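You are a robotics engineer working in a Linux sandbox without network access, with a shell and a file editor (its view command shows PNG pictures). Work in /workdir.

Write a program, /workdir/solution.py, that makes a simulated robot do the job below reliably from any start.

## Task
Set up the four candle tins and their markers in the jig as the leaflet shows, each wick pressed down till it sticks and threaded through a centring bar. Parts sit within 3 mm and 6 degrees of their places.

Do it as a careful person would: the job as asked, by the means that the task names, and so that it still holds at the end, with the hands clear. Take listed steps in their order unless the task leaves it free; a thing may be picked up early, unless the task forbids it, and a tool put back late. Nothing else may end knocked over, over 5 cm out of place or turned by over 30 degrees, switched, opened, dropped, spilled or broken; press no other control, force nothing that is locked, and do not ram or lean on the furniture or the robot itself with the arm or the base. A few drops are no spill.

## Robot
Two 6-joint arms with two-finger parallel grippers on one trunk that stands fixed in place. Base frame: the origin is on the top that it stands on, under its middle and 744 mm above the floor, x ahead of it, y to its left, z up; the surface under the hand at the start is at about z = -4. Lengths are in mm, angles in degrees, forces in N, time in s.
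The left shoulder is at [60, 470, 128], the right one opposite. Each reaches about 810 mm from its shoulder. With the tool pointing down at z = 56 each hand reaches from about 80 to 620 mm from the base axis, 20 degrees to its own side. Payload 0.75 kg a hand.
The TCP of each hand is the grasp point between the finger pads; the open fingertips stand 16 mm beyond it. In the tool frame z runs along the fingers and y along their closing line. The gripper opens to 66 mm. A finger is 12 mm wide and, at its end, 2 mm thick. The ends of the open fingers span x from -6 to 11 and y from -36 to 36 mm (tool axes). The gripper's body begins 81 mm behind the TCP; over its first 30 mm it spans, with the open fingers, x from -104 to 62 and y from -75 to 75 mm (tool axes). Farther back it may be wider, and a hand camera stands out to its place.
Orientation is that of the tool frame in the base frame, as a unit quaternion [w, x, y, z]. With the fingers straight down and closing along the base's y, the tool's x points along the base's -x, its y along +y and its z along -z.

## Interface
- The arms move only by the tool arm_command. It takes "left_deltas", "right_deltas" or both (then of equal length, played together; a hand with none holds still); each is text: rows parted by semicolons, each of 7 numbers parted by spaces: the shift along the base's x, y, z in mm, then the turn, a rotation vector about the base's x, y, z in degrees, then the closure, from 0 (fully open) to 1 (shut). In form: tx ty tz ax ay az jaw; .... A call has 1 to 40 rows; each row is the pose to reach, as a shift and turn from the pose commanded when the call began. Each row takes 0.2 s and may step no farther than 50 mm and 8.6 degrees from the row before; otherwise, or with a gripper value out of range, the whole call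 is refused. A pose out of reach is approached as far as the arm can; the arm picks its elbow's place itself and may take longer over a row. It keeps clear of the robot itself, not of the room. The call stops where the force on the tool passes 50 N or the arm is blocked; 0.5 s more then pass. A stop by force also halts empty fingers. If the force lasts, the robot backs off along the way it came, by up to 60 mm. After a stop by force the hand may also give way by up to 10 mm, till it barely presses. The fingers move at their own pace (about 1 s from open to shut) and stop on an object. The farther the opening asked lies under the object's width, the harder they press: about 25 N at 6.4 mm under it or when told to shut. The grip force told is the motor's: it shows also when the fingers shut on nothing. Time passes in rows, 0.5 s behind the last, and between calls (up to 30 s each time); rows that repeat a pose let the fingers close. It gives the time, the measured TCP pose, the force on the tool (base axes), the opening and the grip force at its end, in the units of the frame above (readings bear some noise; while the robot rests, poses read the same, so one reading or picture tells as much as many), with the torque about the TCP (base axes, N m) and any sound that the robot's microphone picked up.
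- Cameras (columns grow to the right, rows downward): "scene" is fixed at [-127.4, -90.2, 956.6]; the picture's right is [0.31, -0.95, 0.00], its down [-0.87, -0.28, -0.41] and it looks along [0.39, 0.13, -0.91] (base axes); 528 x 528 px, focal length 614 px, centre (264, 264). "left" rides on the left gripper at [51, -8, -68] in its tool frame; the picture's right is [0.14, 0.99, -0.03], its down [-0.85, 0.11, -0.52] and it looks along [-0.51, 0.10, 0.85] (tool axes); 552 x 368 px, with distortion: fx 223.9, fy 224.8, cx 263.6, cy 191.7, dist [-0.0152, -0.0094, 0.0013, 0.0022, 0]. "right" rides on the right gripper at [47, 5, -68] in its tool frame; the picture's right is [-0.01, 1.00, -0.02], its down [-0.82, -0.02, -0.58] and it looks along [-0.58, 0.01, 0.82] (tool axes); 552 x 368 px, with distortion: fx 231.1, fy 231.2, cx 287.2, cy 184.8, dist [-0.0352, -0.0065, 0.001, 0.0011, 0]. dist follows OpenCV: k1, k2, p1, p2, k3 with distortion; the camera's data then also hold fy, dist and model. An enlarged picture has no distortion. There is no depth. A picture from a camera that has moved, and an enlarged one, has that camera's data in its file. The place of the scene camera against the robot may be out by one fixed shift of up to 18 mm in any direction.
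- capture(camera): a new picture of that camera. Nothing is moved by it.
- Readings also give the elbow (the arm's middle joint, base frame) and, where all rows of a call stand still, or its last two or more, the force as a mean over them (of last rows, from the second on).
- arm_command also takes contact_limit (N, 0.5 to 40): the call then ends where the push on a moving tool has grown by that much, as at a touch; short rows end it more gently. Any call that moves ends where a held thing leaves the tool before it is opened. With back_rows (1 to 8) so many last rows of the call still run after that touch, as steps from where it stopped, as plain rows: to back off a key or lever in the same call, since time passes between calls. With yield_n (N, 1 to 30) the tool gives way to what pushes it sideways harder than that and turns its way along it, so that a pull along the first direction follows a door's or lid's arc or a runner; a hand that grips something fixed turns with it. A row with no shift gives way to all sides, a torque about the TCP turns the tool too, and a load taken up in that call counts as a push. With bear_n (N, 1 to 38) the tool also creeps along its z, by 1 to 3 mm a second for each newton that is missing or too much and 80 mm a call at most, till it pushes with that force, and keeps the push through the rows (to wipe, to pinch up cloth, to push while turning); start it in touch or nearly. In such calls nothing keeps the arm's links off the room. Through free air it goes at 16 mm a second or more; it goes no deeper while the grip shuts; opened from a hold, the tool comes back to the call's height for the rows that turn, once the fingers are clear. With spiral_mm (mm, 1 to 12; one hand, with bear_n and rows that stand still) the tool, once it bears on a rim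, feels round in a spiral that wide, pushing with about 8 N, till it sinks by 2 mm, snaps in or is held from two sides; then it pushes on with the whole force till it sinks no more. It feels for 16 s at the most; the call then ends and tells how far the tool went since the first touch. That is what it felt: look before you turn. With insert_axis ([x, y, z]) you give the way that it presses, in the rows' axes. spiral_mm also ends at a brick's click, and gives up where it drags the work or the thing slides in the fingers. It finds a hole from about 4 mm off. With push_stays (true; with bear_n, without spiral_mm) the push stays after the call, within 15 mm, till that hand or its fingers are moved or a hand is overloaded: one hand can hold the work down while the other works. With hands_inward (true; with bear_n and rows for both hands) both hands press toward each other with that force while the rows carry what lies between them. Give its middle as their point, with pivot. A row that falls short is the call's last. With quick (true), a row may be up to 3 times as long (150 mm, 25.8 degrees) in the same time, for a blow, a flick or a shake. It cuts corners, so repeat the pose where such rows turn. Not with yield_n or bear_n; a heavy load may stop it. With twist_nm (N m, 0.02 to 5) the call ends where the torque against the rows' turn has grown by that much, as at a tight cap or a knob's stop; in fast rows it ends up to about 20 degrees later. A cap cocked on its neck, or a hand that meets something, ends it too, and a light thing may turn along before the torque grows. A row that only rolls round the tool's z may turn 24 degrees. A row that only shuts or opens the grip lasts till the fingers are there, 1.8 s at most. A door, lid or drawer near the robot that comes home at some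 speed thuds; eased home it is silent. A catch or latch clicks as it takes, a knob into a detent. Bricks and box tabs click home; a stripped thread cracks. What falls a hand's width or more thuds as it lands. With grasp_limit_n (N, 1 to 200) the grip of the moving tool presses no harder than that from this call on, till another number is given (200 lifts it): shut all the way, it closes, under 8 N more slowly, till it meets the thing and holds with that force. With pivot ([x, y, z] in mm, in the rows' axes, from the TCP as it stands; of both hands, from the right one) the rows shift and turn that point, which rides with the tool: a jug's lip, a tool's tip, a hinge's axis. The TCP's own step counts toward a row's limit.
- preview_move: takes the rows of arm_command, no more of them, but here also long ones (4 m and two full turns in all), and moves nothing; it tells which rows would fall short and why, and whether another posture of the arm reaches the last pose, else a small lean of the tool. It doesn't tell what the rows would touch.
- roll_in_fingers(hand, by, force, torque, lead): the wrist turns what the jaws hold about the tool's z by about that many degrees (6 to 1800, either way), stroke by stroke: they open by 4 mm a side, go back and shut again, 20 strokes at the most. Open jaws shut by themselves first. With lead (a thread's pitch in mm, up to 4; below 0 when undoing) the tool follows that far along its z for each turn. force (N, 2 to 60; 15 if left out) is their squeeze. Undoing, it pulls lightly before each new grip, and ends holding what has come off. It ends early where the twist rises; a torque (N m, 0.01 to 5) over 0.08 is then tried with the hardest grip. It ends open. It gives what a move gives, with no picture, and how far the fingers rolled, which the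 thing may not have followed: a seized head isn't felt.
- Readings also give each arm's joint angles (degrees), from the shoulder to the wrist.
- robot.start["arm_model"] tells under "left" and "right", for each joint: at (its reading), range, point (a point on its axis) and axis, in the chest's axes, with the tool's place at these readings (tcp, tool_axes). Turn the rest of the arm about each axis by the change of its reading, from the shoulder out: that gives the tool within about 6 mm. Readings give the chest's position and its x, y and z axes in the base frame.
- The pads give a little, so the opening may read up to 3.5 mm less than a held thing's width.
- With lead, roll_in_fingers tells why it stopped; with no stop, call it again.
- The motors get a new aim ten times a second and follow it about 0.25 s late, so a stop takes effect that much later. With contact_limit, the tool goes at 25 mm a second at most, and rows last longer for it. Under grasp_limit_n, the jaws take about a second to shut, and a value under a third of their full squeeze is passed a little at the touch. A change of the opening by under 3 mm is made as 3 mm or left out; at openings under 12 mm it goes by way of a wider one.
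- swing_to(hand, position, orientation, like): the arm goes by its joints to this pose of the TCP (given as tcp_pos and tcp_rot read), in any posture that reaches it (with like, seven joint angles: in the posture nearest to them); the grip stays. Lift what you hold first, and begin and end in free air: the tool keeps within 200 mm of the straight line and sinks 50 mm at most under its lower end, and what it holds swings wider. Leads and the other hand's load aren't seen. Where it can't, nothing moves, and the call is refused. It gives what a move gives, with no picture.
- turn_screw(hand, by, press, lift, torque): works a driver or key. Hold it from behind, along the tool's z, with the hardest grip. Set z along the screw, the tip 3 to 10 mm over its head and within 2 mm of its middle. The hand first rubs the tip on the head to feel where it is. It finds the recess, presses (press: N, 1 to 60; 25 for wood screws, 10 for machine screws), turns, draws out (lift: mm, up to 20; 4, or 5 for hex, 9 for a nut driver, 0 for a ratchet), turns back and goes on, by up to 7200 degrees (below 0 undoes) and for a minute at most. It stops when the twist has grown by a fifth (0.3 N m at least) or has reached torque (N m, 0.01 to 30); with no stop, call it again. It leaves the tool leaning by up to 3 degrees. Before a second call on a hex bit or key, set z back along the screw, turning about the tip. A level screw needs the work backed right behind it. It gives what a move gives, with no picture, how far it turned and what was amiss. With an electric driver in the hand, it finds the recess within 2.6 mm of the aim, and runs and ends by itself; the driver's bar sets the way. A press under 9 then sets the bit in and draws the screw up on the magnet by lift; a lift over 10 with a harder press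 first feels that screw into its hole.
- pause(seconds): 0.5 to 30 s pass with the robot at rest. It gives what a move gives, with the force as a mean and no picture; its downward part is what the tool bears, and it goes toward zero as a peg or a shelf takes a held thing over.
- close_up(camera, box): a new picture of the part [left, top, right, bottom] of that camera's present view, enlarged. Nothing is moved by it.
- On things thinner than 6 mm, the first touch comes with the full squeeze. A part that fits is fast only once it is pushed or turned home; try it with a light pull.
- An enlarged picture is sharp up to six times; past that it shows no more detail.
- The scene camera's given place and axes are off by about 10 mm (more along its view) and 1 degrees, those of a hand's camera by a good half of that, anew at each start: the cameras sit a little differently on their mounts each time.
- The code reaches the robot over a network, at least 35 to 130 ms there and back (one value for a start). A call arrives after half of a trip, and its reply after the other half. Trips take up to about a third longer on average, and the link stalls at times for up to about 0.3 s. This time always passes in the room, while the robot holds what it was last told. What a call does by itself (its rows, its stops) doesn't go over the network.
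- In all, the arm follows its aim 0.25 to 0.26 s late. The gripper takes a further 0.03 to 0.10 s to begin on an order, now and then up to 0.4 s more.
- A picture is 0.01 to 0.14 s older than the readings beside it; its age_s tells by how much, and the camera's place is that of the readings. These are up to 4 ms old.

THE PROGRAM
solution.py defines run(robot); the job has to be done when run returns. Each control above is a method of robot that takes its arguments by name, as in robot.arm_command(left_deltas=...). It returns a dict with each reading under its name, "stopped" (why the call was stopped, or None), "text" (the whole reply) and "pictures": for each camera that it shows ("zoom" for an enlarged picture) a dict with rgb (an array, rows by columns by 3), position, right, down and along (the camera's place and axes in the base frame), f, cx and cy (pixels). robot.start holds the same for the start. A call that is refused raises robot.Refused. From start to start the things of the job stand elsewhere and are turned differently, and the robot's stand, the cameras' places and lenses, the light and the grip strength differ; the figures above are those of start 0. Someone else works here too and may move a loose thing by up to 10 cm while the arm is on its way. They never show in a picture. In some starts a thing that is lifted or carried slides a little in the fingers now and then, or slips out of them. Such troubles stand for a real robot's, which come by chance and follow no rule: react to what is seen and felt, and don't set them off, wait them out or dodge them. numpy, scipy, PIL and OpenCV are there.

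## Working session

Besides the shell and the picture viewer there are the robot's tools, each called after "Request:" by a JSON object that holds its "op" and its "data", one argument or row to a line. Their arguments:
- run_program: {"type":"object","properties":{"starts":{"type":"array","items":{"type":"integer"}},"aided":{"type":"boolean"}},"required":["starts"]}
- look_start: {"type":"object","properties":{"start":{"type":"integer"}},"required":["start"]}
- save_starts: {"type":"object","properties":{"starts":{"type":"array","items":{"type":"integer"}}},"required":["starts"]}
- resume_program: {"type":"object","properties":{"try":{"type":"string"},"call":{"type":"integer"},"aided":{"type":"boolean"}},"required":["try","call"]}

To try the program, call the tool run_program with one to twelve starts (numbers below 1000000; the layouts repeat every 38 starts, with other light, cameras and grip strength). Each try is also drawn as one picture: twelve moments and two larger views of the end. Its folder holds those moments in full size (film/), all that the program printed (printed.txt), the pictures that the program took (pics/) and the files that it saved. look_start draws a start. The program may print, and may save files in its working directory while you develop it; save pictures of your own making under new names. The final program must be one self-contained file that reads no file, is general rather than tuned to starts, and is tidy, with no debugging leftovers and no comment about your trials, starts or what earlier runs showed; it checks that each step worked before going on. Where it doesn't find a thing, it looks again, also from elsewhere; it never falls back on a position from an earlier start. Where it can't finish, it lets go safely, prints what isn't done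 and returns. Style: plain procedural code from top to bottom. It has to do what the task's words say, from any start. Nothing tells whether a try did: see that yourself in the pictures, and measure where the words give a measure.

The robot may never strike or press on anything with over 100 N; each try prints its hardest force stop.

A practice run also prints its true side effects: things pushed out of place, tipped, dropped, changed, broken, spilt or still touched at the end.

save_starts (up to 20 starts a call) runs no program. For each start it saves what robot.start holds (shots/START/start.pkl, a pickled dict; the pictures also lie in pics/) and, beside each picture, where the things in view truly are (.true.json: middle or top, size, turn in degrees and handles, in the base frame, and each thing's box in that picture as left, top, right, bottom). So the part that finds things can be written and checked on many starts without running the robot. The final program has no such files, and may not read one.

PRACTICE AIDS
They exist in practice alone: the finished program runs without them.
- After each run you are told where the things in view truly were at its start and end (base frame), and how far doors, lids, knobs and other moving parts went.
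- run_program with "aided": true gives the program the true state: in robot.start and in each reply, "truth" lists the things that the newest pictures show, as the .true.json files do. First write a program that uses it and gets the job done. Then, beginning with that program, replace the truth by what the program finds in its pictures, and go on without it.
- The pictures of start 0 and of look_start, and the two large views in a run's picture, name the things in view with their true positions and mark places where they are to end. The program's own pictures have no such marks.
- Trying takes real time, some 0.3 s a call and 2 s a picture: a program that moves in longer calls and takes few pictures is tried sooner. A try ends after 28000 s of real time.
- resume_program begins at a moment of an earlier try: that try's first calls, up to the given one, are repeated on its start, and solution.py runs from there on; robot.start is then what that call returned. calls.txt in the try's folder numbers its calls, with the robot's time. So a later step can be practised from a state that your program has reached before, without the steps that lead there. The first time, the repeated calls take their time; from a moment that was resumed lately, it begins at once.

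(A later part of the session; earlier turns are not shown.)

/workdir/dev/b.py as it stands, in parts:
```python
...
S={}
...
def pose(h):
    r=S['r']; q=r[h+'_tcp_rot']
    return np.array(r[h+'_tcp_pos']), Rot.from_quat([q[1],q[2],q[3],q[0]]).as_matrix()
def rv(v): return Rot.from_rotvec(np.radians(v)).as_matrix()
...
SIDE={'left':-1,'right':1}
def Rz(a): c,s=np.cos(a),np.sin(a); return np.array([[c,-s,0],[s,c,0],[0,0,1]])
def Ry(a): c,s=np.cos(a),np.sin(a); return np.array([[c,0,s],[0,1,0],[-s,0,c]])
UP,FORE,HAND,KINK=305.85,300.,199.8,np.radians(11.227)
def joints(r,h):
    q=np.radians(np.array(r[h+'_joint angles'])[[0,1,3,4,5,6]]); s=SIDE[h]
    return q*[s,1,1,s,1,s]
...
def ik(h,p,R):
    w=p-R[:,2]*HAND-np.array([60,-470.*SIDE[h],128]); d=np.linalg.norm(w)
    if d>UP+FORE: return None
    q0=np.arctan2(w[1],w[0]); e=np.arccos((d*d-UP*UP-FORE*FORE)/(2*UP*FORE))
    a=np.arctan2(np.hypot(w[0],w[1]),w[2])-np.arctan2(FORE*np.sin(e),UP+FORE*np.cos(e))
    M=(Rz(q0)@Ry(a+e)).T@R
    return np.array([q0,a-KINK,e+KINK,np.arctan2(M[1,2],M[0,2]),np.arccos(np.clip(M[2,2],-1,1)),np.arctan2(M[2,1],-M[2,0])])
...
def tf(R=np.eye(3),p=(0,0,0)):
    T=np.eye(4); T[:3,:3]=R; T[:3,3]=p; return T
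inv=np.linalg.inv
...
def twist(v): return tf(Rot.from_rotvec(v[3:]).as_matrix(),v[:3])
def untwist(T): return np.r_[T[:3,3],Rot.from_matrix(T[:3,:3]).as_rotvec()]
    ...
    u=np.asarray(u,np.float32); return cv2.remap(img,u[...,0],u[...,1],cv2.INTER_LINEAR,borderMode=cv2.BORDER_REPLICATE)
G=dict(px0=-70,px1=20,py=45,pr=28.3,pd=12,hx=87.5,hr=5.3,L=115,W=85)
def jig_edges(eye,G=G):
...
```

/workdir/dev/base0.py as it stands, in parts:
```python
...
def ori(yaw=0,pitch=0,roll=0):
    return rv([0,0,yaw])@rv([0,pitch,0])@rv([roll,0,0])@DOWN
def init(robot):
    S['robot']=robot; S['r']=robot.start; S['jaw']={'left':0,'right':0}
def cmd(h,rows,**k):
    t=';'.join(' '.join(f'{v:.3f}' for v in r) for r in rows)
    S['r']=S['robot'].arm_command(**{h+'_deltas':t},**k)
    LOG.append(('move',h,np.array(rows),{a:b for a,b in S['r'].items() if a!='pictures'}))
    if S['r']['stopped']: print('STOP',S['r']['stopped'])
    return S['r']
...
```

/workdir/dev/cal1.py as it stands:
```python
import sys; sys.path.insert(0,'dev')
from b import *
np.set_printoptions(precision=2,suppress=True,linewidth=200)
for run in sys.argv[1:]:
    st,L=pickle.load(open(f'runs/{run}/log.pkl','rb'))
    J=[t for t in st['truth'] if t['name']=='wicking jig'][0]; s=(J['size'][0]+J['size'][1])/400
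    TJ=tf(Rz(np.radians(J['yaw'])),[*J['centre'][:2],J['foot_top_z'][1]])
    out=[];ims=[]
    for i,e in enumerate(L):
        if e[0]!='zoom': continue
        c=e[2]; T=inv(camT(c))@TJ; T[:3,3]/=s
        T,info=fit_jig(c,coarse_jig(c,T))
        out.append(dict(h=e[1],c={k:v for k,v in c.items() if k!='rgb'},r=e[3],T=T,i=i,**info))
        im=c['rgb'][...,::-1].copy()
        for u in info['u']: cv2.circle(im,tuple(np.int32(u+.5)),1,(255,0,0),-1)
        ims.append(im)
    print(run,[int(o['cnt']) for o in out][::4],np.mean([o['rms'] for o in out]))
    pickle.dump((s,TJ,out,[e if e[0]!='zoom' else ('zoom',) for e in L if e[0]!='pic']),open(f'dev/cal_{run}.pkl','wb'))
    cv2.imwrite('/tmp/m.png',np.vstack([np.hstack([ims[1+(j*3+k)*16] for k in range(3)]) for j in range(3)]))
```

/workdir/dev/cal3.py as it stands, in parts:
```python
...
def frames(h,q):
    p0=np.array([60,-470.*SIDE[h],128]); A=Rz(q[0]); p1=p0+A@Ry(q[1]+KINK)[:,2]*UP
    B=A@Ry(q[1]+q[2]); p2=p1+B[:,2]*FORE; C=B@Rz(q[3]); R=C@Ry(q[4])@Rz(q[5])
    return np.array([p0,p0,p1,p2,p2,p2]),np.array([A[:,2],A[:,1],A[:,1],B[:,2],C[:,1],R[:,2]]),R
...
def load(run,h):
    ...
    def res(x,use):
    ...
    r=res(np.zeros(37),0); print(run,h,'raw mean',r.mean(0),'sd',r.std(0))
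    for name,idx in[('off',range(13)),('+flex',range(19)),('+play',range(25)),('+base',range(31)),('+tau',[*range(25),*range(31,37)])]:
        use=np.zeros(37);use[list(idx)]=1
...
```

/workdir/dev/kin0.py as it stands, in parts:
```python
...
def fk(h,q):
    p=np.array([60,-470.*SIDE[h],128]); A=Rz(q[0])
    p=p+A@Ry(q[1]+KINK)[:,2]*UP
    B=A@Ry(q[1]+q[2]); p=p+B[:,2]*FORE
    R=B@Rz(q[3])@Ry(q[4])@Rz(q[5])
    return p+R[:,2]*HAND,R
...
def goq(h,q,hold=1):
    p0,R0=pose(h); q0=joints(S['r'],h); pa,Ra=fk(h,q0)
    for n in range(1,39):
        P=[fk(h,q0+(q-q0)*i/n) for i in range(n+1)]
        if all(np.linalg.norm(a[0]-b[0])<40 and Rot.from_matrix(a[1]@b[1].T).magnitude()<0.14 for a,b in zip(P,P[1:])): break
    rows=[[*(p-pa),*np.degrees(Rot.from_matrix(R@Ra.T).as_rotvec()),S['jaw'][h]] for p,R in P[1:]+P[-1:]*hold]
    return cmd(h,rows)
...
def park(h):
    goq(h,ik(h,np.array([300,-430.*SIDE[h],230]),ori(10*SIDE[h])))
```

```bash
cd /workdir; sed -i 's/pr=28.3,pd=12,hx=87.5,hr=5.3/pr=28.1,pd=11.6,hx=88,hr=5.1/' dev/vis0.py; cat dev/base0.py dev/kin0.py dev/vis0.py > dev/b.py; python3 dev/cal1.py 005_start0 005_start10 005_start9 | cut -c1-20,190-
python3 - <<'E'
s=open('/workdir/dev/cal3.py').read()
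a=s.index("    for name,idx in")
s=s[:a]+'''    W=[1,1,1,4,4,4]
    for name,idx in[('off',range(13)),('+flex',range(19)),('+play',range(25)),('+base',range(31)),('+tau',[*range(25),*range(31,37)])]:
        use=np.zeros(37);use[list(idx)]=1; x=np.zeros(37)
        for it in range(3):
            e=(res(x,use)*W).ravel()
            if it<2: J=np.array([((res(x+d*1e-3,use)*W).ravel()-e)/1e-3 if d@use else 0*e for d in np.eye(37)]).T
            w=1/(1+(e/1.5)**2) if it else 1+0*e
            x=x-np.linalg.solve(J.T@(J*w[:,None])+np.eye(37)*.003,J.T@(w*e)+x*.003)
        print('  ',name,res(x,use).std(0))
        if name in('+play',): print('      off',x[:6],'cam',x[6:12],'s',x[12].round(2),'\\n      flex',x[13:19],'play',x[19:25])
        if name=='+base': print('      base',x[25:31])
        if name=='+tau': print('      tau',x[31:])
'''
open('/workdir/dev/cal3.py','w').write(s)
E
python3 dev/cal3.py 005_start0 005_start9 005_start10
```

```text
005_start0 [373, 3468, 293] 0.18780220653578705
005_start10 [360, 3202, 250] 0.17634295999861146
005_start9 [310, 3503, 364] 0.1713877307568988
005_start0 left raw mean [  4.01   7.18 -12.68   1.68   0.59   0.46] sd [6.62 7.39 2.07 0.31 0.46 0.26]
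   off [0.54 0.89 0.67 0.13 0.15 0.1 ]
   +flex [0.54 0.74 0.62 0.11 0.12 0.1 ]
   +play [0.56 0.72 0.61 0.11 0.12 0.1 ]
      off [-0.47 -0.33  0.7  -0.17 -1.3  -6.38] cam [-3.98  0.58 -9.39 -0.59 -3.27  5.55] s -0.15 
      flex [ 0.    0.01 -0.34  0.69  1.04  0.41] play [ 0.   -0.33  0.7   0.01 -0.1  -0.09]
   +base [0.13 0.12 0.13 0.06 0.06 0.02]
      base [-0.43 -1.67 -0.76  0.23  0.81  1.02]
   +tau [0.56 0.72 0.61 0.11 0.12 0.1 ]
      tau [ 0.02 -0.01  0.    0.04 -0.01  0.09]
005_start0 right raw mean [ 10.17 -16.34 -11.58  -4.    -1.72  -0.45] sd [4.01 3.61 4.41 0.59 0.58 0.69]
   off [1.08 1.24 1.35 0.14 0.12 0.15]
   +flex [0.91 0.96 0.94 0.2  0.17 0.14]
   +play [0.91 0.96 0.94 0.2  0.17 0.14]
      off [-0.64 -1.23  1.38  3.44 -2.59 -8.7 ] cam [ 6.5   0.06 -0.23 -0.88 -4.41  6.26] s 0.04 
      flex [ 0.    0.09 -0.3   0.86  0.42 -0.19] play [ 0.   -1.23  1.38 -0.04 -0.03 -0.1 ]
   +base [0.45 0.69 0.77 0.12 0.11 0.04]
      base [ 0.24 -3.07  3.15  0.37  0.54 -0.92]
   +tau [0.92 0.93 0.92 0.2  0.16 0.14]
      tau [-0.03  0.01 -0.01  0.09  0.02 -0.07]
005_start9 left raw mean [-6.73 -2.08  6.39 -1.22  2.29  1.44] sd [2.73 2.81 3.1  0.34 0.42 0.38]
   off [0.5  0.49 0.51 0.15 0.1  0.06]
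   +flex [0.44 0.4  0.46 0.13 0.13 0.06]
   +play [0.46 0.39 0.46 0.13 0.13 0.06]
      off [-0.87  0.4  -0.48  2.46  0.06  0.65] cam [-3.07 -3.64  0.58 -0.4   0.01  0.27] s 0.26 
      flex [ 0.   -0.01  0.12 -0.37 -0.49  1.36] play [ 0.    0.4  -0.48 -0.02  0.05  0.05]
   +base [0.16 0.2  0.18 0.05 0.05 0.02]
      base [-0.35 -2.16 -0.61  0.1  -0.45  0.16]
   +tau [0.46 0.38 0.46 0.13 0.13 0.07]
      tau [-0.01  0.02 -0.01 -0.07  0.01 -0.05]
005_start9 right raw mean [-0.15  2.65  2.58  0.87 -0.67 -0.83] sd [7.97 5.71 3.02 0.31 0.27 0.38]
   off [0.55 0.57 0.54 0.19 0.17 0.07]
   +flex [0.46 0.57 0.47 0.22 0.15 0.07]
   +play [0.47 0.57 0.47 0.22 0.15 0.07]
      off [-0.53  0.26 -0.25  0.14  1.62 -4.45] cam [ 0.49  5.49  7.94 -0.38 -1.65  2.8 ] s 0.04 
      flex [ 0.   -0.04 -0.01 -0.21 -0.09 -0.63] play [ 0.    0.26 -0.25 -0.03  0.   -0.03]
   +base [0.18 0.26 0.19 0.05 0.04 0.02]
      base [ 0.44 -2.05  0.55  0.03  0.32  0.74]
   +tau [0.47 0.56 0.47 0.23 0.15 0.07]
      tau [ 0.   -0.01  0.    0.   -0.01 -0.03]
005_start10 left raw mean [-17.75  -1.51   5.92  -1.73   3.42  -3.52] sd [8.01 6.31 6.08 1.63 0.9  0.8 ]
   off [0.51 0.37 0.89 0.08 0.08 0.06]
   +flex [0.4  0.3  0.5  0.08 0.12 0.06]
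   +play [0.4  0.3  0.5  0.08 0.12 0.06]
      off [-1.74  0.59 -0.48  4.18 -0.48  1.26] cam [-1.11 -5.02 -3.44 -0.2   3.78 -5.34] s -0.2 
      flex [ 0.   -0.07  0.07 -0.33 -0.36 -1.45] play [ 0.    0.59 -0.48  0.    0.02  0.18]
   +base [0.17 0.16 0.17 0.04 0.05 0.03]
      base [-0.54 -2.   -3.3   0.51  0.62  0.23]
   +tau [0.39 0.31 0.49 0.08 0.12 0.06]
      tau [ 0.   -0.01 -0.   -0.02 -0.    0.13]
005_start10 right raw mean [-7.24  2.46  8.44  1.57  2.03  0.6 ] sd [2.95 2.42 2.4  0.39 0.5  0.61]
   off [0.4  0.34 0.58 0.06 0.07 0.03]
   +flex [0.3  0.29 0.25 0.07 0.09 0.03]
   +play [0.3  0.29 0.25 0.07 0.09 0.03]
      off [ 0.72  0.54 -0.2  -2.55  0.4   1.76] cam [ 4.23 -0.02  4.05  0.31 -0.19 -0.79] s -0.08 
      flex [ 0.   -0.05 -0.04 -0.42 -0.09 -0.94] play [ 0.    0.54 -0.2  -0.   -0.02  0.06]
   +base [0.2  0.26 0.22 0.05 0.06 0.03]
      base [-0.43  2.66 -1.   -0.1   0.14 -0.1 ]
   +tau [0.29 0.3  0.24 0.07 0.09 0.03]
      tau [ 0.    0.   -0.01 -0.03  0.01 -0.02]
```

```bash
cd /workdir; cat > dev/cal4.py <<'E'
import sys; sys.path.insert(0,'dev')
from cal3 import *
D=np.pi/180
def Rx(a): c,s=np.cos(a),np.sin(a); return np.array([[1,0,0],[0,c,-s],[0,s,c]])
N=dict(off=6,cam=6,s=1,flex=6,tilt=2,bp=3,ln=2,jyaw=1,skew=4,gain=6)
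I={};k=0
for a,n in N.items(): I[a]=slice(k,k+n);k+=n
NP=k
def fk2(h,q,x):
    B0=Rx(x[I['tilt']][0]*D)@Ry(x[I['tilt']][1]*D); l=x[I['ln']]; sk=x[I['skew']]*D
    p=np.array([60,-470.*SIDE[h],0])+x[I['bp']]+B0[:,2]*128; A=B0@Rz(q[0])@Rx(sk[0])
    p=p+A@Ry(q[1]+KINK)[:,2]*(UP+l[0])
    B=A@Ry(q[1]+q[2])@Rx(sk[1]); p=p+B[:,2]*(FORE+l[1])
    R=B@Rz(q[3])@Rx(sk[2])@Ry(q[4])@Rx(sk[3])@Rz(q[5])
    return tf(R,p+R[:,2]*HAND)
for run in sys.argv[1:]:
  for h in['left','right']:
    s,TJ,O,X=load(run,h)
    for o in O: o['X']=inv(fk2(h,o['q'],np.zeros(NP)))@o['C']
    def res(x):
        r=[]
        for o in O:
            C=fk2(h,o['q']*(1+x[I['gain']]/100)+D*(x[I['off']]+x[I['flex']]*o['g']),x)@o['X']@twist(x[I['cam']]*[1,1,1,D,D,D])
            T=o['T'].copy(); T[:3,3]*=s*(1+x[12]/100)
            M=C@T; r.append(np.r_[M[:3,3]-TJ[:3,3],np.degrees(Rot.from_matrix(M[:3,:3]@TJ[:3,:3].T).as_rotvec())+[0,0,x[I['jyaw']][0]]])
        return np.array(r)
    W=[1,1,1,4,4,8]; print(run,h)
    pr=np.ones(NP)*.003; pr[9:12]=.1; pr[I['jyaw']]=.4; pr[I['flex']]=.1
    for name in['off cam s jyaw tilt','off cam s jyaw tilt bp','off cam s jyaw tilt bp flex','off cam s jyaw tilt bp flex ln skew gain']:
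        use=np.zeros(NP); x=np.zeros(NP)
        for a in name.split(): use[I[a]]=1
        for it in range(4):
            e=(res(x)*W).ravel()
            if it<2: J=np.array([((res(x+d*1e-3)*W).ravel()-e)/1e-3 if d@use else 0*e for d in np.eye(NP)]).T
            w=1/(1+(e/.7)**2) if it else 1+0*e
            x=x-np.linalg.solve(J.T@(J*w[:,None])+np.diag(pr),J.T@(w*e)+x*pr)
        print('  ',1.48*np.median(abs(res(x)),0),name[15:])
        if name.endswith('flex'): print('      ',' '.join(f'{a}{x[I[a]]}' for a in name.split()))
        if name.endswith('gain'): print('      ',' '.join(f'{a}{x[I[a]]}' for a in name.split()[-5:]))
E
python3 dev/cal4.py 005_start0 005_start9 005_start10
```

```text
005_start0 left
   [0.64 0.33 0.4  0.13 0.19 0.03] tilt
   [0.14 0.12 0.14 0.05 0.07 0.02] tilt bp
   [0.14 0.12 0.11 0.04 0.07 0.02] tilt bp flex
       off[-0.19 -0.63 -0.11  0.31 -1.28  0.38] cam[ -9.84   2.14 -10.53  -0.31  -0.05   0.29] s[0.1] jyaw[0.32] tilt[0.22 0.81] bp[-6.55  0.58  0.37] flex[ 0.   -0.01 -0.05  0.    0.04  0.17]
   [0.13 0.1  0.13 0.04 0.07 0.02] tilt bp flex ln skew gain
       bp[-5.71 -0.72 -0.1 ] flex[ 0.   -0.   -0.07 -0.    0.04  0.18] ln[-0.89 -1.01] skew[-0.03  0.03 -0.05 -0.01] gain[-0.01 -0.12 -0.01 -0.02 -0.02 -0.01]
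005_start0 right
   [0.69 0.42 0.39 0.15 0.24 0.05] tilt
   [0.26 0.2  0.22 0.05 0.08 0.03] tilt bp
   [0.17 0.24 0.26 0.06 0.06 0.02] tilt bp flex
       off[-0.51  0.1  -0.22  2.91 -2.3  -1.09] cam[-0.2   1.32 -2.66 -0.61  0.09 -0.08] s[-0.11] jyaw[-0.27] tilt[0.37 0.56] bp[-4.92 -5.05 -0.18] flex[ 0.   -0.02 -0.02 -0.12  0.02 -1.05]
   [0.19 0.22 0.24 0.06 0.06 0.03] tilt bp flex ln skew gain
       bp[-2.36  1.2  -1.11] flex[ 0.    0.01 -0.07 -0.17  0.14 -0.15] ln[-3.   -3.33] skew[-0.03 -0.01  0.11 -0.17] gain[ 0.21 -0.09  0.19 -0.27  0.18 -0.03]
005_start9 left
   [0.32 0.23 0.27 0.07 0.09 0.02] tilt
   [0.16 0.15 0.21 0.05 0.06 0.02] tilt bp
   [0.14 0.16 0.16 0.05 0.05 0.02] tilt bp flex
       off[-0.45  0.76 -0.2   2.16  0.01  1.26] cam[-3.13 -4.41  1.94 -0.47  0.05  0.11] s[0.03] jyaw[0.1] tilt[ 0.11 -0.45] bp[-0.89 -1.64  0.71] flex[ 0.   -0.02 -0.02 -0.04 -0.03 -0.04]
   [0.15 0.17 0.14 0.06 0.05 0.02] tilt bp flex ln skew gain
       bp[-0.32 -2.93  0.84] flex[ 0.   -0.08  0.07 -0.05 -0.02 -0.03] ln[-1.09 -0.66] skew[-0.01 -0.03  0.01  0.  ] gain[-0.03  0.66  0.07 -0.07  0.09 -0.  ]
005_start9 right
   [0.27 0.25 0.18 0.04 0.1  0.03] tilt
   [0.12 0.17 0.14 0.05 0.05 0.02] tilt bp
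   [0.13 0.14 0.17 0.05 0.05 0.02] tilt bp flex
       off[-0.   -0.23  0.17 -0.    1.55 -0.55] cam[-1.28  5.15  8.67 -0.27 -0.13 -0.02] s[-0.01] jyaw[0.27] tilt[0.04 0.32] bp[ 4.23 -0.12 -0.07] flex[ 0.   -0.   -0.07 -0.08 -0.   -0.56]
   [0.14 0.13 0.15 0.05 0.05 0.02] tilt bp flex ln skew gain
       bp[ 4.25  0.13 -0.01] flex[ 0.   -0.02 -0.02  0.    0.03 -0.42] ln[-0.23  0.  ] skew[-0.03  0.06 -0.08 -0.01] gain[ 0.07  0.23  0.06  0.09  0.06 -0.01]
005_start10 left
   [0.21 0.26 0.2  0.04 0.08 0.03] tilt
   [0.17 0.18 0.19 0.04 0.06 0.02] tilt bp
   [0.15 0.2  0.18 0.03 0.05 0.02] tilt bp flex
       off[-1.75 -0.36 -0.36  4.45 -0.52 -4.86] cam[ 4.55 -4.65 -2.39 -0.41  0.35 -0.1 ] s[-0.03] jyaw[0.16] tilt[0.49 0.63] bp[-1.31 -1.47  0.22] flex[ 0.   -0.01  0.05 -0.12 -0.11  0.16]
   [0.16 0.13 0.2  0.03 0.05 0.02] tilt bp flex ln skew gain
       bp[-1.02 -1.8  -0.28] flex[ 0.    0.02  0.04 -0.11 -0.22 -0.02] ln[-0.34 -0.21] skew[ 0.06 -0.04 -0.02  0.04] gain[-0.11 -0.33 -0.14  0.08 -0.19  0.  ]
005_start10 right
   [0.27 0.22 0.23 0.08 0.09 0.03] tilt
   [0.14 0.19 0.17 0.06 0.05 0.03] tilt bp
   [0.14 0.19 0.18 0.06 0.05 0.03] tilt bp flex
       off[ 0.62  0.05  0.23 -2.6   0.42  1.3 ] cam[ 4.6  -0.59  4.75  0.26 -0.35 -0.56] s[-0.08] jyaw[-0.08] tilt[-0.11  0.15] bp[-0.48  2.42 -0.54] flex[ 0.   -0.   -0.07 -0.18 -0.04 -0.12]
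   [0.15 0.19 0.19 0.05 0.05 0.02] tilt bp flex ln skew gain
       bp[-0.1   3.29 -0.78] flex[ 0.   -0.05 -0.02 -0.33 -0.15 -0.14] ln[-0.45 -0.29] skew[-0.02  0.01  0.01 -0.06] gain[-0.07  0.3  -0.15 -0.29 -0.11  0.01]
```

```bash
cd /workdir; cat > dev/fr1.py <<'E'
import sys; sys.path.insert(0,'dev')
from cal3 import *
run=sys.argv[1]
st,_=pickle.load(open(f'runs/{run}/log.pkl','rb'))
s,TJ,out,L=pickle.load(open(f'dev/cal_{run}.pkl','rb'))
h='right'; S['r']=st; pc,Rc=pose(h); on=False; k=0
for e in L:
    if e[0]=='stairs' and e[1]==h: on=True; p00=pose(h)[0]; pc0=pc
    if e[0]=='end': on=False
    if e[0]!='move' or e[1]!=h: continue
    qp=joints(S['r'],h)
    S['r']=e[3]; pc=pc+e[2][-1][:3]; Rc=rv(e[2][-1][3:6])@Rc; p,R=pose(h); k+=1
    if 'reach' in e[3]['text']: print('REACH',k)
    if on or k<14:
        q=joints(e[3],h); F=np.r_[e[3][h+'_wrist_force'],e[3][h+'_wrist_torque']]
        P,A,_=frames(h,q); tau=np.cross(A,p-P)@F[:3]/1000+A@F[3:]
        qc=ik(h,pc,Rc)
        print((Rz(-np.pi/3)@(pc-pc0)).round(1) if on else '',(Rz(-np.pi/3)@(p-p00)).round(1) if on else np.sign(q-qp),'qc-q',np.degrees(qc-q).round(1) if qc is not None else None,'tau',tau.round(1))
E
python3 dev/fr1.py 005_start0
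```

```text
 [-1. -1.  1.  1. -1. -1.] qc-q [ 0.6  0.   1.1 -1.  -1.4  0.6] tau [ 0.4 -0.2 -2.3  0.4 -1.2  0.1]
 [ 1.  1. -1.  1. -1.  1.] qc-q [ 0.3  0.5 -0.8 -0.2 -0.4  0.4] tau [ 0.4  1.6  4.1 -0.2  2.8 -0.1]
 [ 1.  1. -1.  0.  1. -1.] qc-q [ 0.7 -2.1  3.8 -0.9 -4.3 -0.3] tau [-0.   2.1  4.2 -0.   3.5  0.1]
 [-1. -1.  1.  1. -1.  1.] qc-q [-0.6 -0.8  1.   1.  -0.6 -0.2] tau [-0.3 -0.2 -3.1 -0.  -2.2 -0.2]
 [-1.  1. -1.  1. -1. -1.] qc-q [ 0.1  0.  -0.3 -0.9 -1.2 -0. ] tau [ 1.2  1.8  4.2 -0.4  3.3  0.1]
 [ 1. -1.  1. -1.  1.  1.] qc-q [-0.3 -2.2  1.6  1.2 -1.7  0.1] tau [-0.2  1.3 -0.  -0.  -0.8 -0.1]
 [ 1.  1. -1. -1.  1.  1.] qc-q [-0.2 -0.7  1.4  1.2 -1.8  0.2] tau [-0.6  1.9  4.  -0.   2.9 -0.1]
 [ 1. -1.  1. -1. -1.  0.] qc-q [-0.2 -1.9  1.6  1.1 -1.5  0.2] tau [ 0.5 -1.2 -4.1  0.1 -3.2 -0.1]
 [-1.  1. -1.  1.  1.  1.] qc-q [-1.  -0.5  1.1  1.7 -1.8  0.1] tau [ 0.1  1.7  3.9  0.1  3.  -0.1]
 [ 1.  1.  1. -1. -1. -1.] qc-q [ 0.7  0.5  0.  -1.2  0.1  0.9] tau [ 0.  -2.  -1.6 -0.1 -0.4  0.2]
 [-1.  1. -1.  1.  1. -1.] qc-q [ 0.1 -2.5  4.3 -0.4 -4.4 -1.4] tau [ 0.9  2.1  4.2 -0.4  3.4  0.1]
 [ 1.  1. -1. -1.  1.  1.] qc-q [ 0.5 -0.6  1.4 -0.8 -1.   1. ] tau [-0.7  2.   3.4  0.1  3.5 -0.2]
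 [-1. -1.  1.  1. -1. -1.] qc-q [ 0.2 -1.2  1.  -1.  -1.3  0.5] tau [-0.2 -0.6 -3.6  0.2 -2.4  0.1]
[1.5 0.  0. ] [-0.5  0.1 -0.1] qc-q [ 0.3 -1.3  0.8 -0.9 -0.9  1.3] tau [ 0.   0.8 -0.7 -0.1 -1.  -0.1]
[3. 0. 0.] [-0.6  0.  -0.1] qc-q [ 0.3 -1.   0.3 -0.9 -0.7  1.3] tau [-0.4  1.1  0.6 -0.3 -0.1 -0.1]
[4.5 0.  0. ] [0.1 0.2 2.1] qc-q [ 0.3 -0.7  0.2 -0.9 -0.8  1.3] tau [ 0.2  1.7  2.6  0.   1.2 -0. ]
[6. 0. 0.] [1.  0.2 3.3] qc-q [ 0.3 -0.3 -0.2 -0.9 -0.7  1.3] tau [ 0.3  1.5  2.7  0.   1.4 -0.1]
[7.5 0.  0. ] [2.6 0.3 6.2] qc-q [ 0.2 -0.  -0.1 -0.9 -0.7  1.2] tau [ 0.2  1.3  3.4 -0.   2.1 -0.1]
[9. 0. 0.] [3.7 0.3 7.7] qc-q [ 0.2  0.2 -0.1 -0.9 -0.7  1.2] tau [ 0.2  1.4  3.7 -0.   2.3 -0.1]
[10.5  0.   0. ] [5.2 0.4 8.1] qc-q [ 0.2  0.1  0.  -0.9 -0.8  1.2] tau [ 0.4  1.   3.6  0.1  2.5 -0.1]
[9. 0. 0.] [5.5 0.4 8.1] qc-q [ 0.2 -0.2  0.6 -0.9 -1.   1.2] tau [ 0.4  0.4  1.   0.   0.7 -0.1]
[7.5 0.  0. ] [5.9 0.4 7.3] qc-q [ 0.2 -0.5  0.9 -0.9 -0.9  1.2] tau [ 0.1 -1.1 -2.5 -0.1 -1.5 -0.1]
[6. 0. 0.] [4.1 0.2 4.2] qc-q [ 0.3 -0.8  0.7 -0.9 -0.9  1.3] tau [ 0.4 -0.9 -3.  -0.  -2.  -0.1]
[4.5 0.  0. ] [2.  0.1 0.6] qc-q [ 0.3 -1.2  0.7 -0.9 -0.9  1.3] tau [-0.1 -0.3 -3.5 -0.2 -2.7 -0.1]
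[3. 0. 0.] [1.3 0.  1.2] qc-q [ 0.3 -1.2  0.9 -0.9 -1.   1.3] tau [ 0.1 -0.5 -3.7 -0.1 -2.8 -0.1]
[1.5 0.  0. ] [-0.7 -0.   1.3] qc-q [ 0.3 -1.1  0.7 -0.9 -1.   1.3] tau [ 0.2 -0.3 -3.7 -0.  -2.8 -0.1]
[0. 0. 0.] [-2.6 -0.3  1.1] qc-q [ 0.3 -1.1  0.6 -0.9 -0.9  1.3] tau [ 0.4 -0.2 -3.5  0.  -2.7 -0.1]
[-1.5 -0.   0. ] [-4.  -0.2  1.8] qc-q [ 0.3 -1.   0.6 -0.9 -1.   1.4] tau [ 0.6 -0.3 -3.6  0.1 -2.7 -0.1]
[-3. -0.  0.] [-4.7 -0.4  1.5] qc-q [ 0.3 -1.2  0.8 -0.9 -1.   1.4] tau [ 0.2  0.1 -3.4 -0.  -2.8 -0.1]
[-4.5 -0.   0. ] [-6.8 -0.6  1.3] qc-q [ 0.3 -1.   0.5 -0.9 -0.9  1.4] tau [ 0.2 -0.7 -3.8 -0.1 -2.7 -0.2]
[-6. -0.  0.] [-7.8 -0.6  1.4] qc-q [ 0.3 -1.1  0.7 -0.9 -1.   1.4] tau [ 0.6 -0.2 -3.6  0.  -2.7 -0.2]
[-7.5 -0.   0. ] [-10.3  -0.6   1.8] qc-q [ 0.4 -0.9  0.5 -0.9 -0.8  1.3] tau [-0.2 -0.5 -3.6 -0.2 -2.6 -0.1]
[-7.5  1.5  0. ] [-10.6  -0.7   2. ] qc-q [ 0.5 -0.8  0.4 -0.9 -0.8  1.2] tau [-0.3  0.2 -3.1 -0.3 -2.5 -0.2]
[-7.5  3.   0. ] [-10.5  -0.    1.5] qc-q [ 0.7 -0.8  0.2 -0.9 -0.6  1. ] tau [-0.5 -0.4 -3.5 -0.2 -2.6 -0.1]
[-7.5  4.5  0. ] [-10.8   1.7   1.8] qc-q [ 0.6 -0.7  0.1 -0.9 -0.6  1. ] tau [-0.4  0.3 -1.9 -0.3 -1.7 -0.2]
[-7.5  6.   0. ] [-10.5   3.4   1.5] qc-q [ 0.6 -0.7  0.1 -0.9 -0.6  1. ] tau [-0.2  0.1 -2.5 -0.1 -2.  -0.1]
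[-7.5  7.5  0. ] [-10.9   5.3   1.8] qc-q [ 0.6 -0.7  0.1 -0.9 -0.6  0.9] tau [-0.3  0.2 -2.4 -0.2 -2.  -0.1]
[-7.5  9.   0. ] [-11.    6.    1.5] qc-q [ 0.7 -0.7  0.  -0.9 -0.5  0.9] tau [-0.4  0.6 -1.3 -0.2 -1.3 -0.1]
[-7.5 10.5  0. ] [-11.1   7.3   1.7] qc-q [ 0.7 -0.6 -0.  -0.9 -0.6  1. ] tau [-0.5  0.6 -0.5 -0.2 -0.8 -0.1]
[-7.5  9.   0. ] [-11.3   7.3   1.8] qc-q [ 0.6 -0.7  0.  -0.9 -0.6  0.8] tau [-0.3  1.4  0.3 -0.1 -0.5 -0. ]
[-7.5  7.5  0. ] [-11.3   7.3   1.8] qc-q [ 0.4 -0.7  0.1 -0.9 -0.7  0.6] tau [ 0.1  1.1  0.1  0.1 -0.5  0. ]
[-7.5  6.   0. ] [-11.3   7.3   1.8] qc-q [ 0.2 -0.7  0.1 -0.9 -0.7  0.5] tau [-0.2  0.3 -1.6 -0.  -1.4  0. ]
[-7.5  4.5  0. ] [-11.3   6.9   1.8] qc-q [ 0.  -0.7  0.1 -0.9 -0.7  0.4] tau [ 0.2  0.3 -1.7  0.2 -1.5  0.1]
[-7.5  3.   0. ] [-11.2   5.6   1.7] qc-q [ 0.  -0.8  0.2 -0.9 -0.7  0.3] tau [ 0.2 -0.1 -3.   0.2 -2.3  0.1]
[-7.5  1.5  0. ] [-11.2   3.7   1.7] qc-q [ 0.  -0.8  0.2 -0.9 -0.7  0.4] tau [ 0.4  1.1 -1.1  0.2 -1.5  0.1]
[-7.5 -0.   0. ] [-11.1   3.4   1.7] qc-q [-0.1 -0.8  0.2 -0.9 -0.7  0.2] tau [ 0.1  0.8 -1.   0.1 -1.2  0.1]
[-7.5 -1.5  0. ] [-11.    1.    1.8] qc-q [-0.  -0.8  0.4 -0.9 -0.8  0.3] tau [ 0.6  0.8 -1.1  0.3 -1.3  0.1]
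[-7.5 -3.   0. ] [-10.8   0.3   1.6] qc-q [-0.1 -0.8  0.4 -0.9 -0.8  0.4] tau [ 0.2  0.  -2.6  0.1 -2.1  0.1]
[-7.5 -4.5  0. ] [-10.9  -2.    1.7] qc-q [ 0.  -0.9  0.4 -0.9 -0.8  0.4] tau [ 0.4 -0.  -2.7  0.3 -2.1  0.1]
[-7.5 -6.   0. ] [-10.3  -3.8   1.6] qc-q [ 0.  -0.9  0.4 -0.9 -0.8  0.4] tau [ 0.1 -0.1 -2.7  0.1 -2.1  0.1]
[-7.5 -7.5  0. ] [-10.6  -5.    2.1] qc-q [ 0.  -0.8  0.4 -0.9 -0.7  0.3] tau [ 0.4 -0.1 -3.5  0.2 -2.7  0.1]
[-7.5 -7.5  1.5] [-10.9  -5.8   2.6] qc-q [ 0.1 -0.8  0.1 -0.9 -0.6  0.4] tau [ 0.2  0.5 -2.3  0.1 -2.2  0.1]
[-7.5 -7.5  3. ] [-11.6  -6.1   3.6] qc-q [ 0.1 -0.7 -0.1 -0.9 -0.6  0.4] tau [ 0.5  0.7 -1.7  0.2 -1.8  0.1]
[-7.5 -7.5  4.5] [-13.1  -5.9   3.5] qc-q [ 0.1 -0.7 -0.3 -0.9 -0.6  0.4] tau [ 0.4  1.8  0.4  0.2 -0.6  0.1]
[-7.5 -7.5  6. ] [-13.7  -6.1   4.3] qc-q [ 0.1 -0.8 -0.4 -0.9 -0.8  0.4] tau [-0.1  2.5  1.5  0.  -0.1  0.1]
[-7.5 -7.5  7.5] [-13.6  -6.3   5. ] qc-q [ 0.1 -0.8 -0.5 -0.9 -0.7  0.4] tau [ 0.4  2.4  1.4  0.2 -0.2  0.1]
[-7.5 -7.5  9. ] [-13.4  -5.9   6.5] qc-q [ 0.1 -0.8 -0.5 -0.9 -0.7  0.4] tau [ 0.1  2.6  1.4  0.1 -0.2  0.1]
[-7.5 -7.5 10.5] [-14.2  -6.2   7.8] qc-q [ 0.1 -0.8 -0.6 -0.9 -0.7  0.4] tau [ 0.8  2.1  1.2  0.4 -0.1  0.1]
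[-7.5 -7.5  9. ] [-13.6  -6.1   8.5] qc-q [ 0.1 -0.7 -0.3 -0.9 -0.9  0.4] tau [0.  1.8 1.1 0.1 0.1 0.1]
[-7.5 -7.5  7.5] [-11.9  -5.8   8.5] qc-q [ 0.1 -0.7 -0.1 -0.9 -0.7  0.4] tau [ 0.1  0.  -2.3  0.1 -1.8  0.1]
[-7.5 -7.5  6. ] [-11.4  -5.9   8.5] qc-q [ 0.1 -0.7  0.2 -0.9 -0.8  0.4] tau [ 0.3  0.  -2.4  0.2 -1.9  0.1]
[-7.5 -7.5  4.5] [-10.6  -6.    7.7] qc-q [ 0.1 -0.6  0.3 -0.9 -0.6  0.4] tau [ 0.1 -0.8 -3.4  0.1 -2.3  0.1]
[-7.5 -7.5  3. ] [-10.4  -6.    6.7] qc-q [ 0.1 -0.6  0.2 -0.9 -0.6  0.4] tau [ 0.2 -0.4 -3.   0.1 -2.2  0.1]
[-7.5 -7.5  1.5] [-10.4  -6.    5.7] qc-q [ 0.1 -0.5  0.3 -0.9 -0.7  0.4] tau [ 0.8 -0.8 -3.2  0.3 -2.2  0.1]
[-7.5 -7.5  0. ] [-10.5  -6.    4.8] qc-q [ 0.1 -0.5  0.4 -0.9 -0.7  0.4] tau [ 0.3 -0.3 -2.7  0.1 -1.9  0.1]
[-7.5 -7.5 -1.5] [-10.9  -6.2   3.1] qc-q [ 0.1 -0.4  0.3 -0.9 -0.7  0.4] tau [ 0.2 -0.7 -3.   0.1 -2.   0.1]
[-7.5 -7.5 -3. ] [-10.6  -6.1   2.8] qc-q [ 0.1 -0.4  0.4 -0.9 -0.8  0.4] tau [ 0.1 -0.9 -2.9  0.1 -1.8  0.1]
[-7.5 -7.5 -4.5] [-10.2  -6.1   2.5] qc-q [ 0.1 -0.4  0.5 -0.9 -0.8  0.4] tau [ 0.8 -0.9 -2.6  0.3 -1.6  0.1]
[-7.5 -7.5 -6. ] [-10.6  -6.1   0.6] qc-q [ 0.1 -0.2  0.3 -0.9 -0.7  0.4] tau [ 0.2 -0.9 -2.3  0.1 -1.3  0. ]
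[-7.5 -7.5 -7.5] [-10.   -6.   -0.2] qc-q [ 0.1 -0.2  0.5 -0.9 -0.7  0.4] tau [ 0.  -1.3 -2.6  0.  -1.4  0. ]
```

```bash
cd /workdir; cat > /tmp/a.py <<'E'
import sys; sys.path.insert(0,'dev')
from cal3 import *
for run in ['005_start0','005_start9']:
  for h in['left','right']:
    s,TJ,O,X=load(run,h)
    a=np.array([untwist(inv(o['E'])@o['C']@inv(X)) for o in O]); print(run,h,'tcp vs cam',a.std(0),X[:3,3])
    F=[tf(*fk(h,o['q'])[::-1]) for o in O]
    a=np.array([untwist(inv(f)@o['C']@inv(X)) for o,f in zip(O,F)]); print('   fk vs cam',a.mean(0),a.std(0))
    a=np.array([untwist(inv(f)@o['E']) for o,f in zip(O,F)]); print('   fk vs tcp',a.mean(0),a.std(0))
    a=np.array([o['E'][:3,3]-f[:3,3] for o,f in zip(O,F)]); print('   fk vs tcp world',a.mean(0),a.std(0))
    A=np.vstack([np.c_[o['E'][:3,:3],np.eye(3)] for o in O]); b=np.concatenate([o['C'][:3,3]-o['E'][:3,3] for o in O]); x=np.linalg.lstsq(A,b)[0]; print('   cam= tcp+R a+b',x,(A@x-b).std())
E
python3 /tmp/a.py
cat dev/base0.py dev/kin0.py - > solution.py <<'E'
def run(robot):
    init(robot)
    rng=np.random.default_rng(1)
    park('left');park('right')
    h='right'; D=[]
    for p,R in [([280,-40,130],ori(60)),([300,-280,120],ori(0)),([330,90,130],ori(60,-40))]:
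        p=np.array(p,float); q=ik(h,p,R); goq(h,q)
        x=Rot.from_matrix(R).as_quat()
        S['r']=r=robot.swing_to(hand=h,position=list(p),orientation=[x[3],*x[:3]]); print(r['text'])
        D.append((q,r))
        if len(D)==1: print(robot.preview_move(right_deltas='0 0 0 0 0 0 0; 900 0 0 0 0 0 0')['text'])
        q0=q
        for k in range(80):
            qn=q0+np.radians(rng.uniform(-1,1,6)*[2,2,3,4,3,3]) if k%4==0 else q+np.radians(rng.uniform(0,.4,6))*sg*(1 if k%8<4 else -2)
            if k%4==0: sg=np.sign(qn-q)
            pa,Ra=fk(h,q); n=3 if k%4==0 else 1
            rows=[[*(pp-pa),*np.degrees(Rot.from_matrix(RR@Ra.T).as_rotvec()),0] for pp,RR in [fk(h,q+(qn-q)*i/n) for i in range(1,n+1)]]
            r=cmd(h,rows); q=qn; D.append((q,r))
            if k%20==0:
                S['r']=r=robot.pause(seconds=2); D.append((q,r))
    pickle.dump(D,open('fr.pkl','wb'))
E
```

```text
005_start0 left tcp vs cam [0.16 0.17 0.17 0.   0.   0.  ] [ 50.57  -7.78 -68.8 ]
   fk vs cam [-0.05  0.05 -0.07 -0.   -0.   -0.  ] [0.28 0.21 0.3  0.   0.   0.  ]
   fk vs tcp [-0.05  0.05 -0.07 -0.   -0.   -0.  ] [0.26 0.21 0.26 0.   0.   0.  ]
   fk vs tcp world [-0.03 -0.04  0.06] [0.23 0.22 0.29]
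   cam= tcp+R a+b [ 50.56  -7.79 -68.76   0.05   0.01   0.03] 0.16822347859149064
005_start0 right tcp vs cam [0.2  0.22 0.31 0.   0.   0.  ] [ 48.53   4.61 -67.96]
   fk vs cam [-0.07 -0.04 -0.14 -0.   -0.    0.  ] [0.27 0.3  0.44 0.   0.   0.  ]
   fk vs tcp [-0.07 -0.04 -0.14 -0.   -0.    0.  ] [0.27 0.25 0.28 0.   0.   0.  ]
   fk vs tcp world [ 0.03 -0.01  0.14] [0.3  0.18 0.3 ]
   cam= tcp+R a+b [ 48.53   4.61 -67.95  -0.02  -0.01   0.01] 0.242099667337758
005_start9 left tcp vs cam [0.17 0.17 0.15 0.   0.   0.  ] [ 52.25  -5.64 -66.57]
   fk vs cam [-0.03 -0.03 -0.11  0.   -0.   -0.  ] [0.26 0.23 0.26 0.   0.   0.  ]
   fk vs tcp [-0.03 -0.03 -0.11  0.   -0.   -0.  ] [0.25 0.2  0.29 0.   0.   0.  ]
   fk vs tcp world [0.02 0.   0.1 ] [0.26 0.2  0.29]
   cam= tcp+R a+b [ 52.24  -5.62 -66.67  -0.05  -0.01  -0.1 ] 0.169869389967045
005_start9 right tcp vs cam [0.15 0.2  0.17 0.   0.   0.  ] [ 52.37   4.2  -68.29]
   fk vs cam [-0.11  0.   -0.11 -0.   -0.    0.  ] [0.24 0.29 0.35 0.   0.   0.  ]
   fk vs tcp [-0.11  0.   -0.11 -0.   -0.    0.  ] [0.26 0.23 0.34 0.   0.   0.  ]
   fk vs tcp world [-0.04  0.05  0.13] [0.29 0.19 0.35]
   cam= tcp+R a+b [ 52.38   4.22 -68.3    0.02   0.04  -0.01] 0.16833743034949408
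```

Request:
{"op": "run_program", "data": {
  "starts": [0,9]
}}

```text
start 0: the program ran to its end; ended at 268 s after 261 calls; force stops 0; side effects: none; picture: runs/006_start0/film.png
truly, at the start (base frame, mm): wicking jig middle [282.0, 65.0, 10.0], turned -100.0 degrees; black candle tin middle [303.0, 380.0, 33.0], turned -113.0 degrees; black candle tin middle [375.0, 253.0, 33.0], turned 78.0 degrees; gold candle tin middle [406.0, 302.0, 33.0], turned -116.0 degrees; gold candle tin middle [416.0, 375.0, 33.0], turned 153.0 degrees; centring bar middle [121.0, -168.0, 4.0], turned -103.0 degrees; centring bar middle [264.0, -286.0, 9.0], turned -110.0 degrees; centring bar middle [285.0, -205.0, 20.0], turned 139.0 degrees; centring bar middle [393.0, -208.0, 20.0], turned -53.0 degrees; purple scent marker middle [156.0, 286.0, 13.0], turned 91.0 degrees; yellow scent marker middle [184.0, 333.0, 13.0], turned -113.0 degrees; tabbed wick middle [251.0, -98.0, 46.0], turned -113.0 degrees; tabbed wick middle [302.0, -119.0, 46.0], turned 135.0 degrees; tabbed wick middle [354.0, -140.0, 46.0], turned 139.0 degrees; tabbed wick middle [406.0, -161.0, 46.0], turned -12.0 degrees; wick board middle [306.0, -183.0, 5.0], turned -112.0 degrees
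truly, at the end (base frame, mm): wicking jig middle [282.0, 65.0, 10.0], turned -100.0 degrees; black candle tin middle [303.0, 380.0, 33.0], turned -113.0 degrees; black candle tin middle [375.0, 253.0, 33.0], turned 78.0 degrees; gold candle tin middle [406.0, 302.0, 33.0], turned -116.0 degrees; gold candle tin middle [416.0, 375.0, 33.0], turned 153.0 degrees; centring bar middle [121.0, -168.0, 4.0], turned -103.0 degrees; centring bar middle [264.0, -286.0, 9.0], turned -110.0 degrees; centring bar middle [285.0, -205.0, 20.0], turned 139.0 degrees; centring bar middle [393.0, -208.0, 20.0], turned -53.0 degrees; purple scent marker middle [156.0, 286.0, 13.0], turned 91.0 degrees; yellow scent marker middle [184.0, 333.0, 13.0], turned -113.0 degrees; tabbed wick middle [251.0, -98.0, 46.0], turned -113.0 degrees; tabbed wick middle [302.0, -119.0, 46.0], turned 135.0 degrees; tabbed wick middle [354.0, -140.0, 46.0], turned 139.0 degrees; tabbed wick middle [406.0, -161.0, 46.0], turned -12.0 degrees; wicking leaflet middle [570.0, 74.0, 129.0], turned -90.0 degrees
clock: 9.6
left_tcp_pos: [300.5, 429.5, 232.8]
left_tcp_rot: [-0.002, 0.087, 0.996, -0.007]
left_wrist_force: [4.3, -2.0, 1.0]
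left_wrist_torque: [0.05, -0.03, 0.12]
left_width: 66.0
left_finger_force: 0.0
left_joint angles: [9.0, -21.7, 0.0, 111.0, 0.8, 90.9, -1.0]
left_elbow: [5.2, 479.0, 429.1]
right_tcp_pos: [279.6, -44.4, 121.7]
right_tcp_rot: [-0.011, -0.501, 0.866, -0.006]
right_wrist_force: [-4.6, -8.6, -2.3]
right_wrist_torque: [0.06, 0.03, 0.12]
right_width: 66.0
right_finger_force: 0.0
right_joint angles: [62.7, 26.7, 0.0, 72.5, 0.1, 82.3, 2.6]
right_elbow: [146.1, -303.1, 368.8]
chest position: [0.0, -0.0, 128.0]
chest axes: [[1.0, 0.0, 0.0], [0.0, 1.0, 0.0], [0.0, 0.0, 1.0]]
right hand would fall short: row 2 (row 2: the arm is stretched; short by 741.0 mm and 0.0 degrees; no clear posture reaches the last pose from here)
clock: 96.6
left_tcp_pos: [300.5, 429.5, 232.7]
left_tcp_rot: [-0.002, 0.087, 0.996, -0.007]
left_wrist_force: [4.1, -2.3, 1.5]
left_wrist_torque: [0.05, -0.07, 0.11]
left_width: 66.0
left_finger_force: 0.1
left_joint angles: [9.0, -21.7, 0.0, 111.0, 0.8, 90.9, -1.0]
left_elbow: [5.2, 479.0, 429.1]
right_tcp_pos: [299.1, -279.3, 115.5]
right_tcp_rot: [-0.006, -0.004, 1.0, -0.007]
right_wrist_force: [4.0, 4.4, 1.7]
right_wrist_torque: [0.02, -0.14, 0.13]
right_width: 66.0
right_finger_force: 0.1
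right_joint angles: [38.7, -5.0, 0.0, 117.9, -0.2, 68.2, 38.3]
right_elbow: [86.0, -449.0, 431.8]
chest position: [0.0, -0.0, 128.0]
chest axes: [[1.0, 0.0, 0.0], [0.0, 1.0, 0.0], [0.0, 0.0, 1.0]]
clock: 183.8
left_tcp_pos: [300.4, 429.6, 232.7]
left_tcp_rot: [-0.002, 0.087, 0.996, -0.007]
left_wrist_force: [3.4, -2.5, 2.6]
left_wrist_torque: [0.04, -0.06, 0.14]
left_width: 66.0
left_finger_force: 0.1
left_joint angles: [9.0, -21.7, 0.0, 111.0, 0.8, 90.9, -1.0]
left_elbow: [5.2, 479.0, 429.1]
right_tcp_pos: [332.4, 87.8, 118.5]
right_tcp_rot: [0.29, -0.47, 0.817, 0.165]
right_wrist_force: [2.7, 3.3, 1.7]
right_wrist_torque: [0.03, -0.06, 0.07]
right_width: 66.0
right_finger_force: 0.1
right_joint angles: [65.1, 31.3, 0.0, 74.1, -6.0, 36.0, 8.8]
right_elbow: [147.0, -283.0, 354.0]
chest position: [0.0, -0.0, 128.0]
chest axes: [[1.0, 0.0, 0.0], [0.0, 1.0, 0.0], [0.0, 0.0, 1.0]]

start 9: the program ran to its end; ended at 263 s after 261 calls; force stops 0; side effects: none; picture: runs/006_start9/film.png
truly, at the start (base frame, mm): wicking jig middle [261.0, 37.0, 14.0], turned 40.0 degrees; black candle tin middle [376.0, 300.0, 37.0], turned 149.0 degrees; black candle tin middle [379.0, 233.0, 37.0], turned 31.0 degrees; gold candle tin middle [360.0, 367.0, 37.0], turned -115.0 degrees; gold candle tin middle [467.0, 307.0, 37.0], turned 5.0 degrees; centring bar middle [157.0, -205.0, 7.0], turned 154.0 degrees; centring bar middle [327.0, -279.0, 25.0], turned 142.0 degrees; centring bar middle [401.0, -237.0, 25.0], turned 60.0 degrees; centring bar middle [452.0, -313.0, 25.0], turned 150.0 degrees; purple scent marker middle [160.0, 283.0, 17.0], turned -91.0 degrees; yellow scent marker middle [222.0, 276.0, 17.0], turned 103.0 degrees; tabbed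 wick middle [264.0, -177.0, 51.0], turned 100.0 degrees; tabbed wick middle [323.0, -176.0, 51.0], turned -77.0 degrees; tabbed wick middle [382.0, -175.0, 51.0], turned -75.0 degrees; tabbed wick middle [441.0, -175.0, 51.0], turned 125.0 degrees; tin board middle [369.0, 283.0, 8.0], turned -93.0 degrees
truly, at the end (base frame, mm): wicking jig middle [261.0, 37.0, 14.0], turned 40.0 degrees; black candle tin middle [376.0, 300.0, 37.0], turned 149.0 degrees; black candle tin middle [379.0, 233.0, 37.0], turned 31.0 degrees; gold candle tin middle [360.0, 367.0, 37.0], turned -115.0 degrees; gold candle tin middle [467.0, 307.0, 37.0], turned 5.0 degrees; centring bar middle [157.0, -205.0, 7.0], turned 154.0 degrees; centring bar middle [327.0, -279.0, 25.0], turned 142.0 degrees; centring bar middle [401.0, -237.0, 25.0], turned 60.0 degrees; centring bar middle [452.0, -313.0, 25.0], turned 150.0 degrees; purple scent marker middle [160.0, 283.0, 17.0], turned -91.0 degrees; yellow scent marker middle [222.0, 276.0, 17.0], turned 103.0 degrees; tabbed wick middle [264.0, -177.0, 51.0], turned 100.0 degrees; tabbed wick middle [382.0, -175.0, 51.0], turned -75.0 degrees; tabbed wick middle [441.0, -175.0, 51.0], turned 125.0 degrees; tin board middle [369.0, 283.0, 8.0], turned -93.0 degrees; wicking leaflet middle [609.0, 33.0, 132.0], turned -92.0 degrees
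clock: 9.2
left_tcp_pos: [301.8, 428.6, 235.3]
left_tcp_rot: [0.002, 0.084, 0.996, -0.004]
left_wrist_force: [6.5, -1.9, 2.7]
left_wrist_torque: [0.01, -0.09, 0.12]
left_width: 66.1
left_finger_force: 0.0
left_joint angles: [9.4, -21.7, 0.0, 110.5, 0.4, 91.0, -0.1]
left_elbow: [4.9, 479.0, 428.9]
right_tcp_pos: [278.0, -43.4, 121.0]
right_tcp_rot: [-0.01, -0.503, 0.864, -0.008]
right_wrist_force: [-5.6, -11.2, -1.3]
right_wrist_torque: [0.12, -0.01, 0.09]
right_width: 66.1
right_finger_force: 0.1
right_joint angles: [63.0, 26.7, 0.0, 72.6, -0.1, 82.1, 2.6]
right_elbow: [145.0, -302.1, 369.0]
chest position: [-0.1, -0.0, 128.0]
chest axes: [[1.0, 0.0, 0.0], [0.0, 1.0, 0.0], [0.0, 0.0, 1.0]]
right hand would fall short: row 2 (row 2: the arm is stretched; short by 741.0 mm and 0.0 degrees; no clear posture reaches the last pose from here)
clock: 94.5
left_tcp_pos: [301.7, 428.6, 235.3]
left_tcp_rot: [0.002, 0.083, 0.997, -0.004]
left_wrist_force: [6.8, -3.2, 3.3]
left_wrist_torque: [0.07, -0.07, 0.13]
left_width: 66.1
left_finger_force: 0.1
left_joint angles: [9.4, -21.7, 0.0, 110.5, 0.4, 91.0, -0.2]
left_elbow: [4.9, 479.0, 428.9]
right_tcp_pos: [298.4, -279.6, 118.2]
right_tcp_rot: [-0.003, -0.006, 1.0, -0.005]
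right_wrist_force: [0.2, 1.8, 2.6]
right_wrist_torque: [-0.12, 0.07, 0.13]
right_width: 66.1
right_finger_force: 0.1
right_joint angles: [38.8, -5.6, 0.0, 118.0, -0.2, 68.2, 38.1]
right_elbow: [83.0, -451.2, 431.9]
chest position: [-0.1, -0.0, 128.0]
chest axes: [[1.0, 0.0, 0.0], [0.0, 1.0, 0.0], [0.0, 0.0, 1.0]]
clock: 180.0
left_tcp_pos: [301.6, 428.7, 235.2]
left_tcp_rot: [0.002, 0.083, 0.997, -0.004]
left_wrist_force: [5.9, -2.1, 2.0]
left_wrist_torque: [0.02, -0.1, 0.07]
left_width: 66.1
left_finger_force: 0.1
left_joint angles: [9.4, -21.7, 0.0, 110.5, 0.4, 91.0, -0.2]
left_elbow: [4.9, 479.0, 428.9]
right_tcp_pos: [332.3, 88.0, 120.4]
right_tcp_rot: [0.29, -0.471, 0.816, 0.167]
right_wrist_force: [1.4, 2.8, 1.9]
right_wrist_torque: [0.02, -0.06, 0.08]
right_width: 66.1
right_finger_force: 0.0
right_joint angles: [65.0, 31.1, 0.0, 74.1, -5.5, 36.0, 8.3]
right_elbow: [146.9, -282.8, 354.0]
chest position: [-0.1, -0.0, 128.0]
chest axes: [[1.0, 0.0, 0.0], [0.0, 1.0, 0.0], [0.0, 0.0, 1.0]]
```

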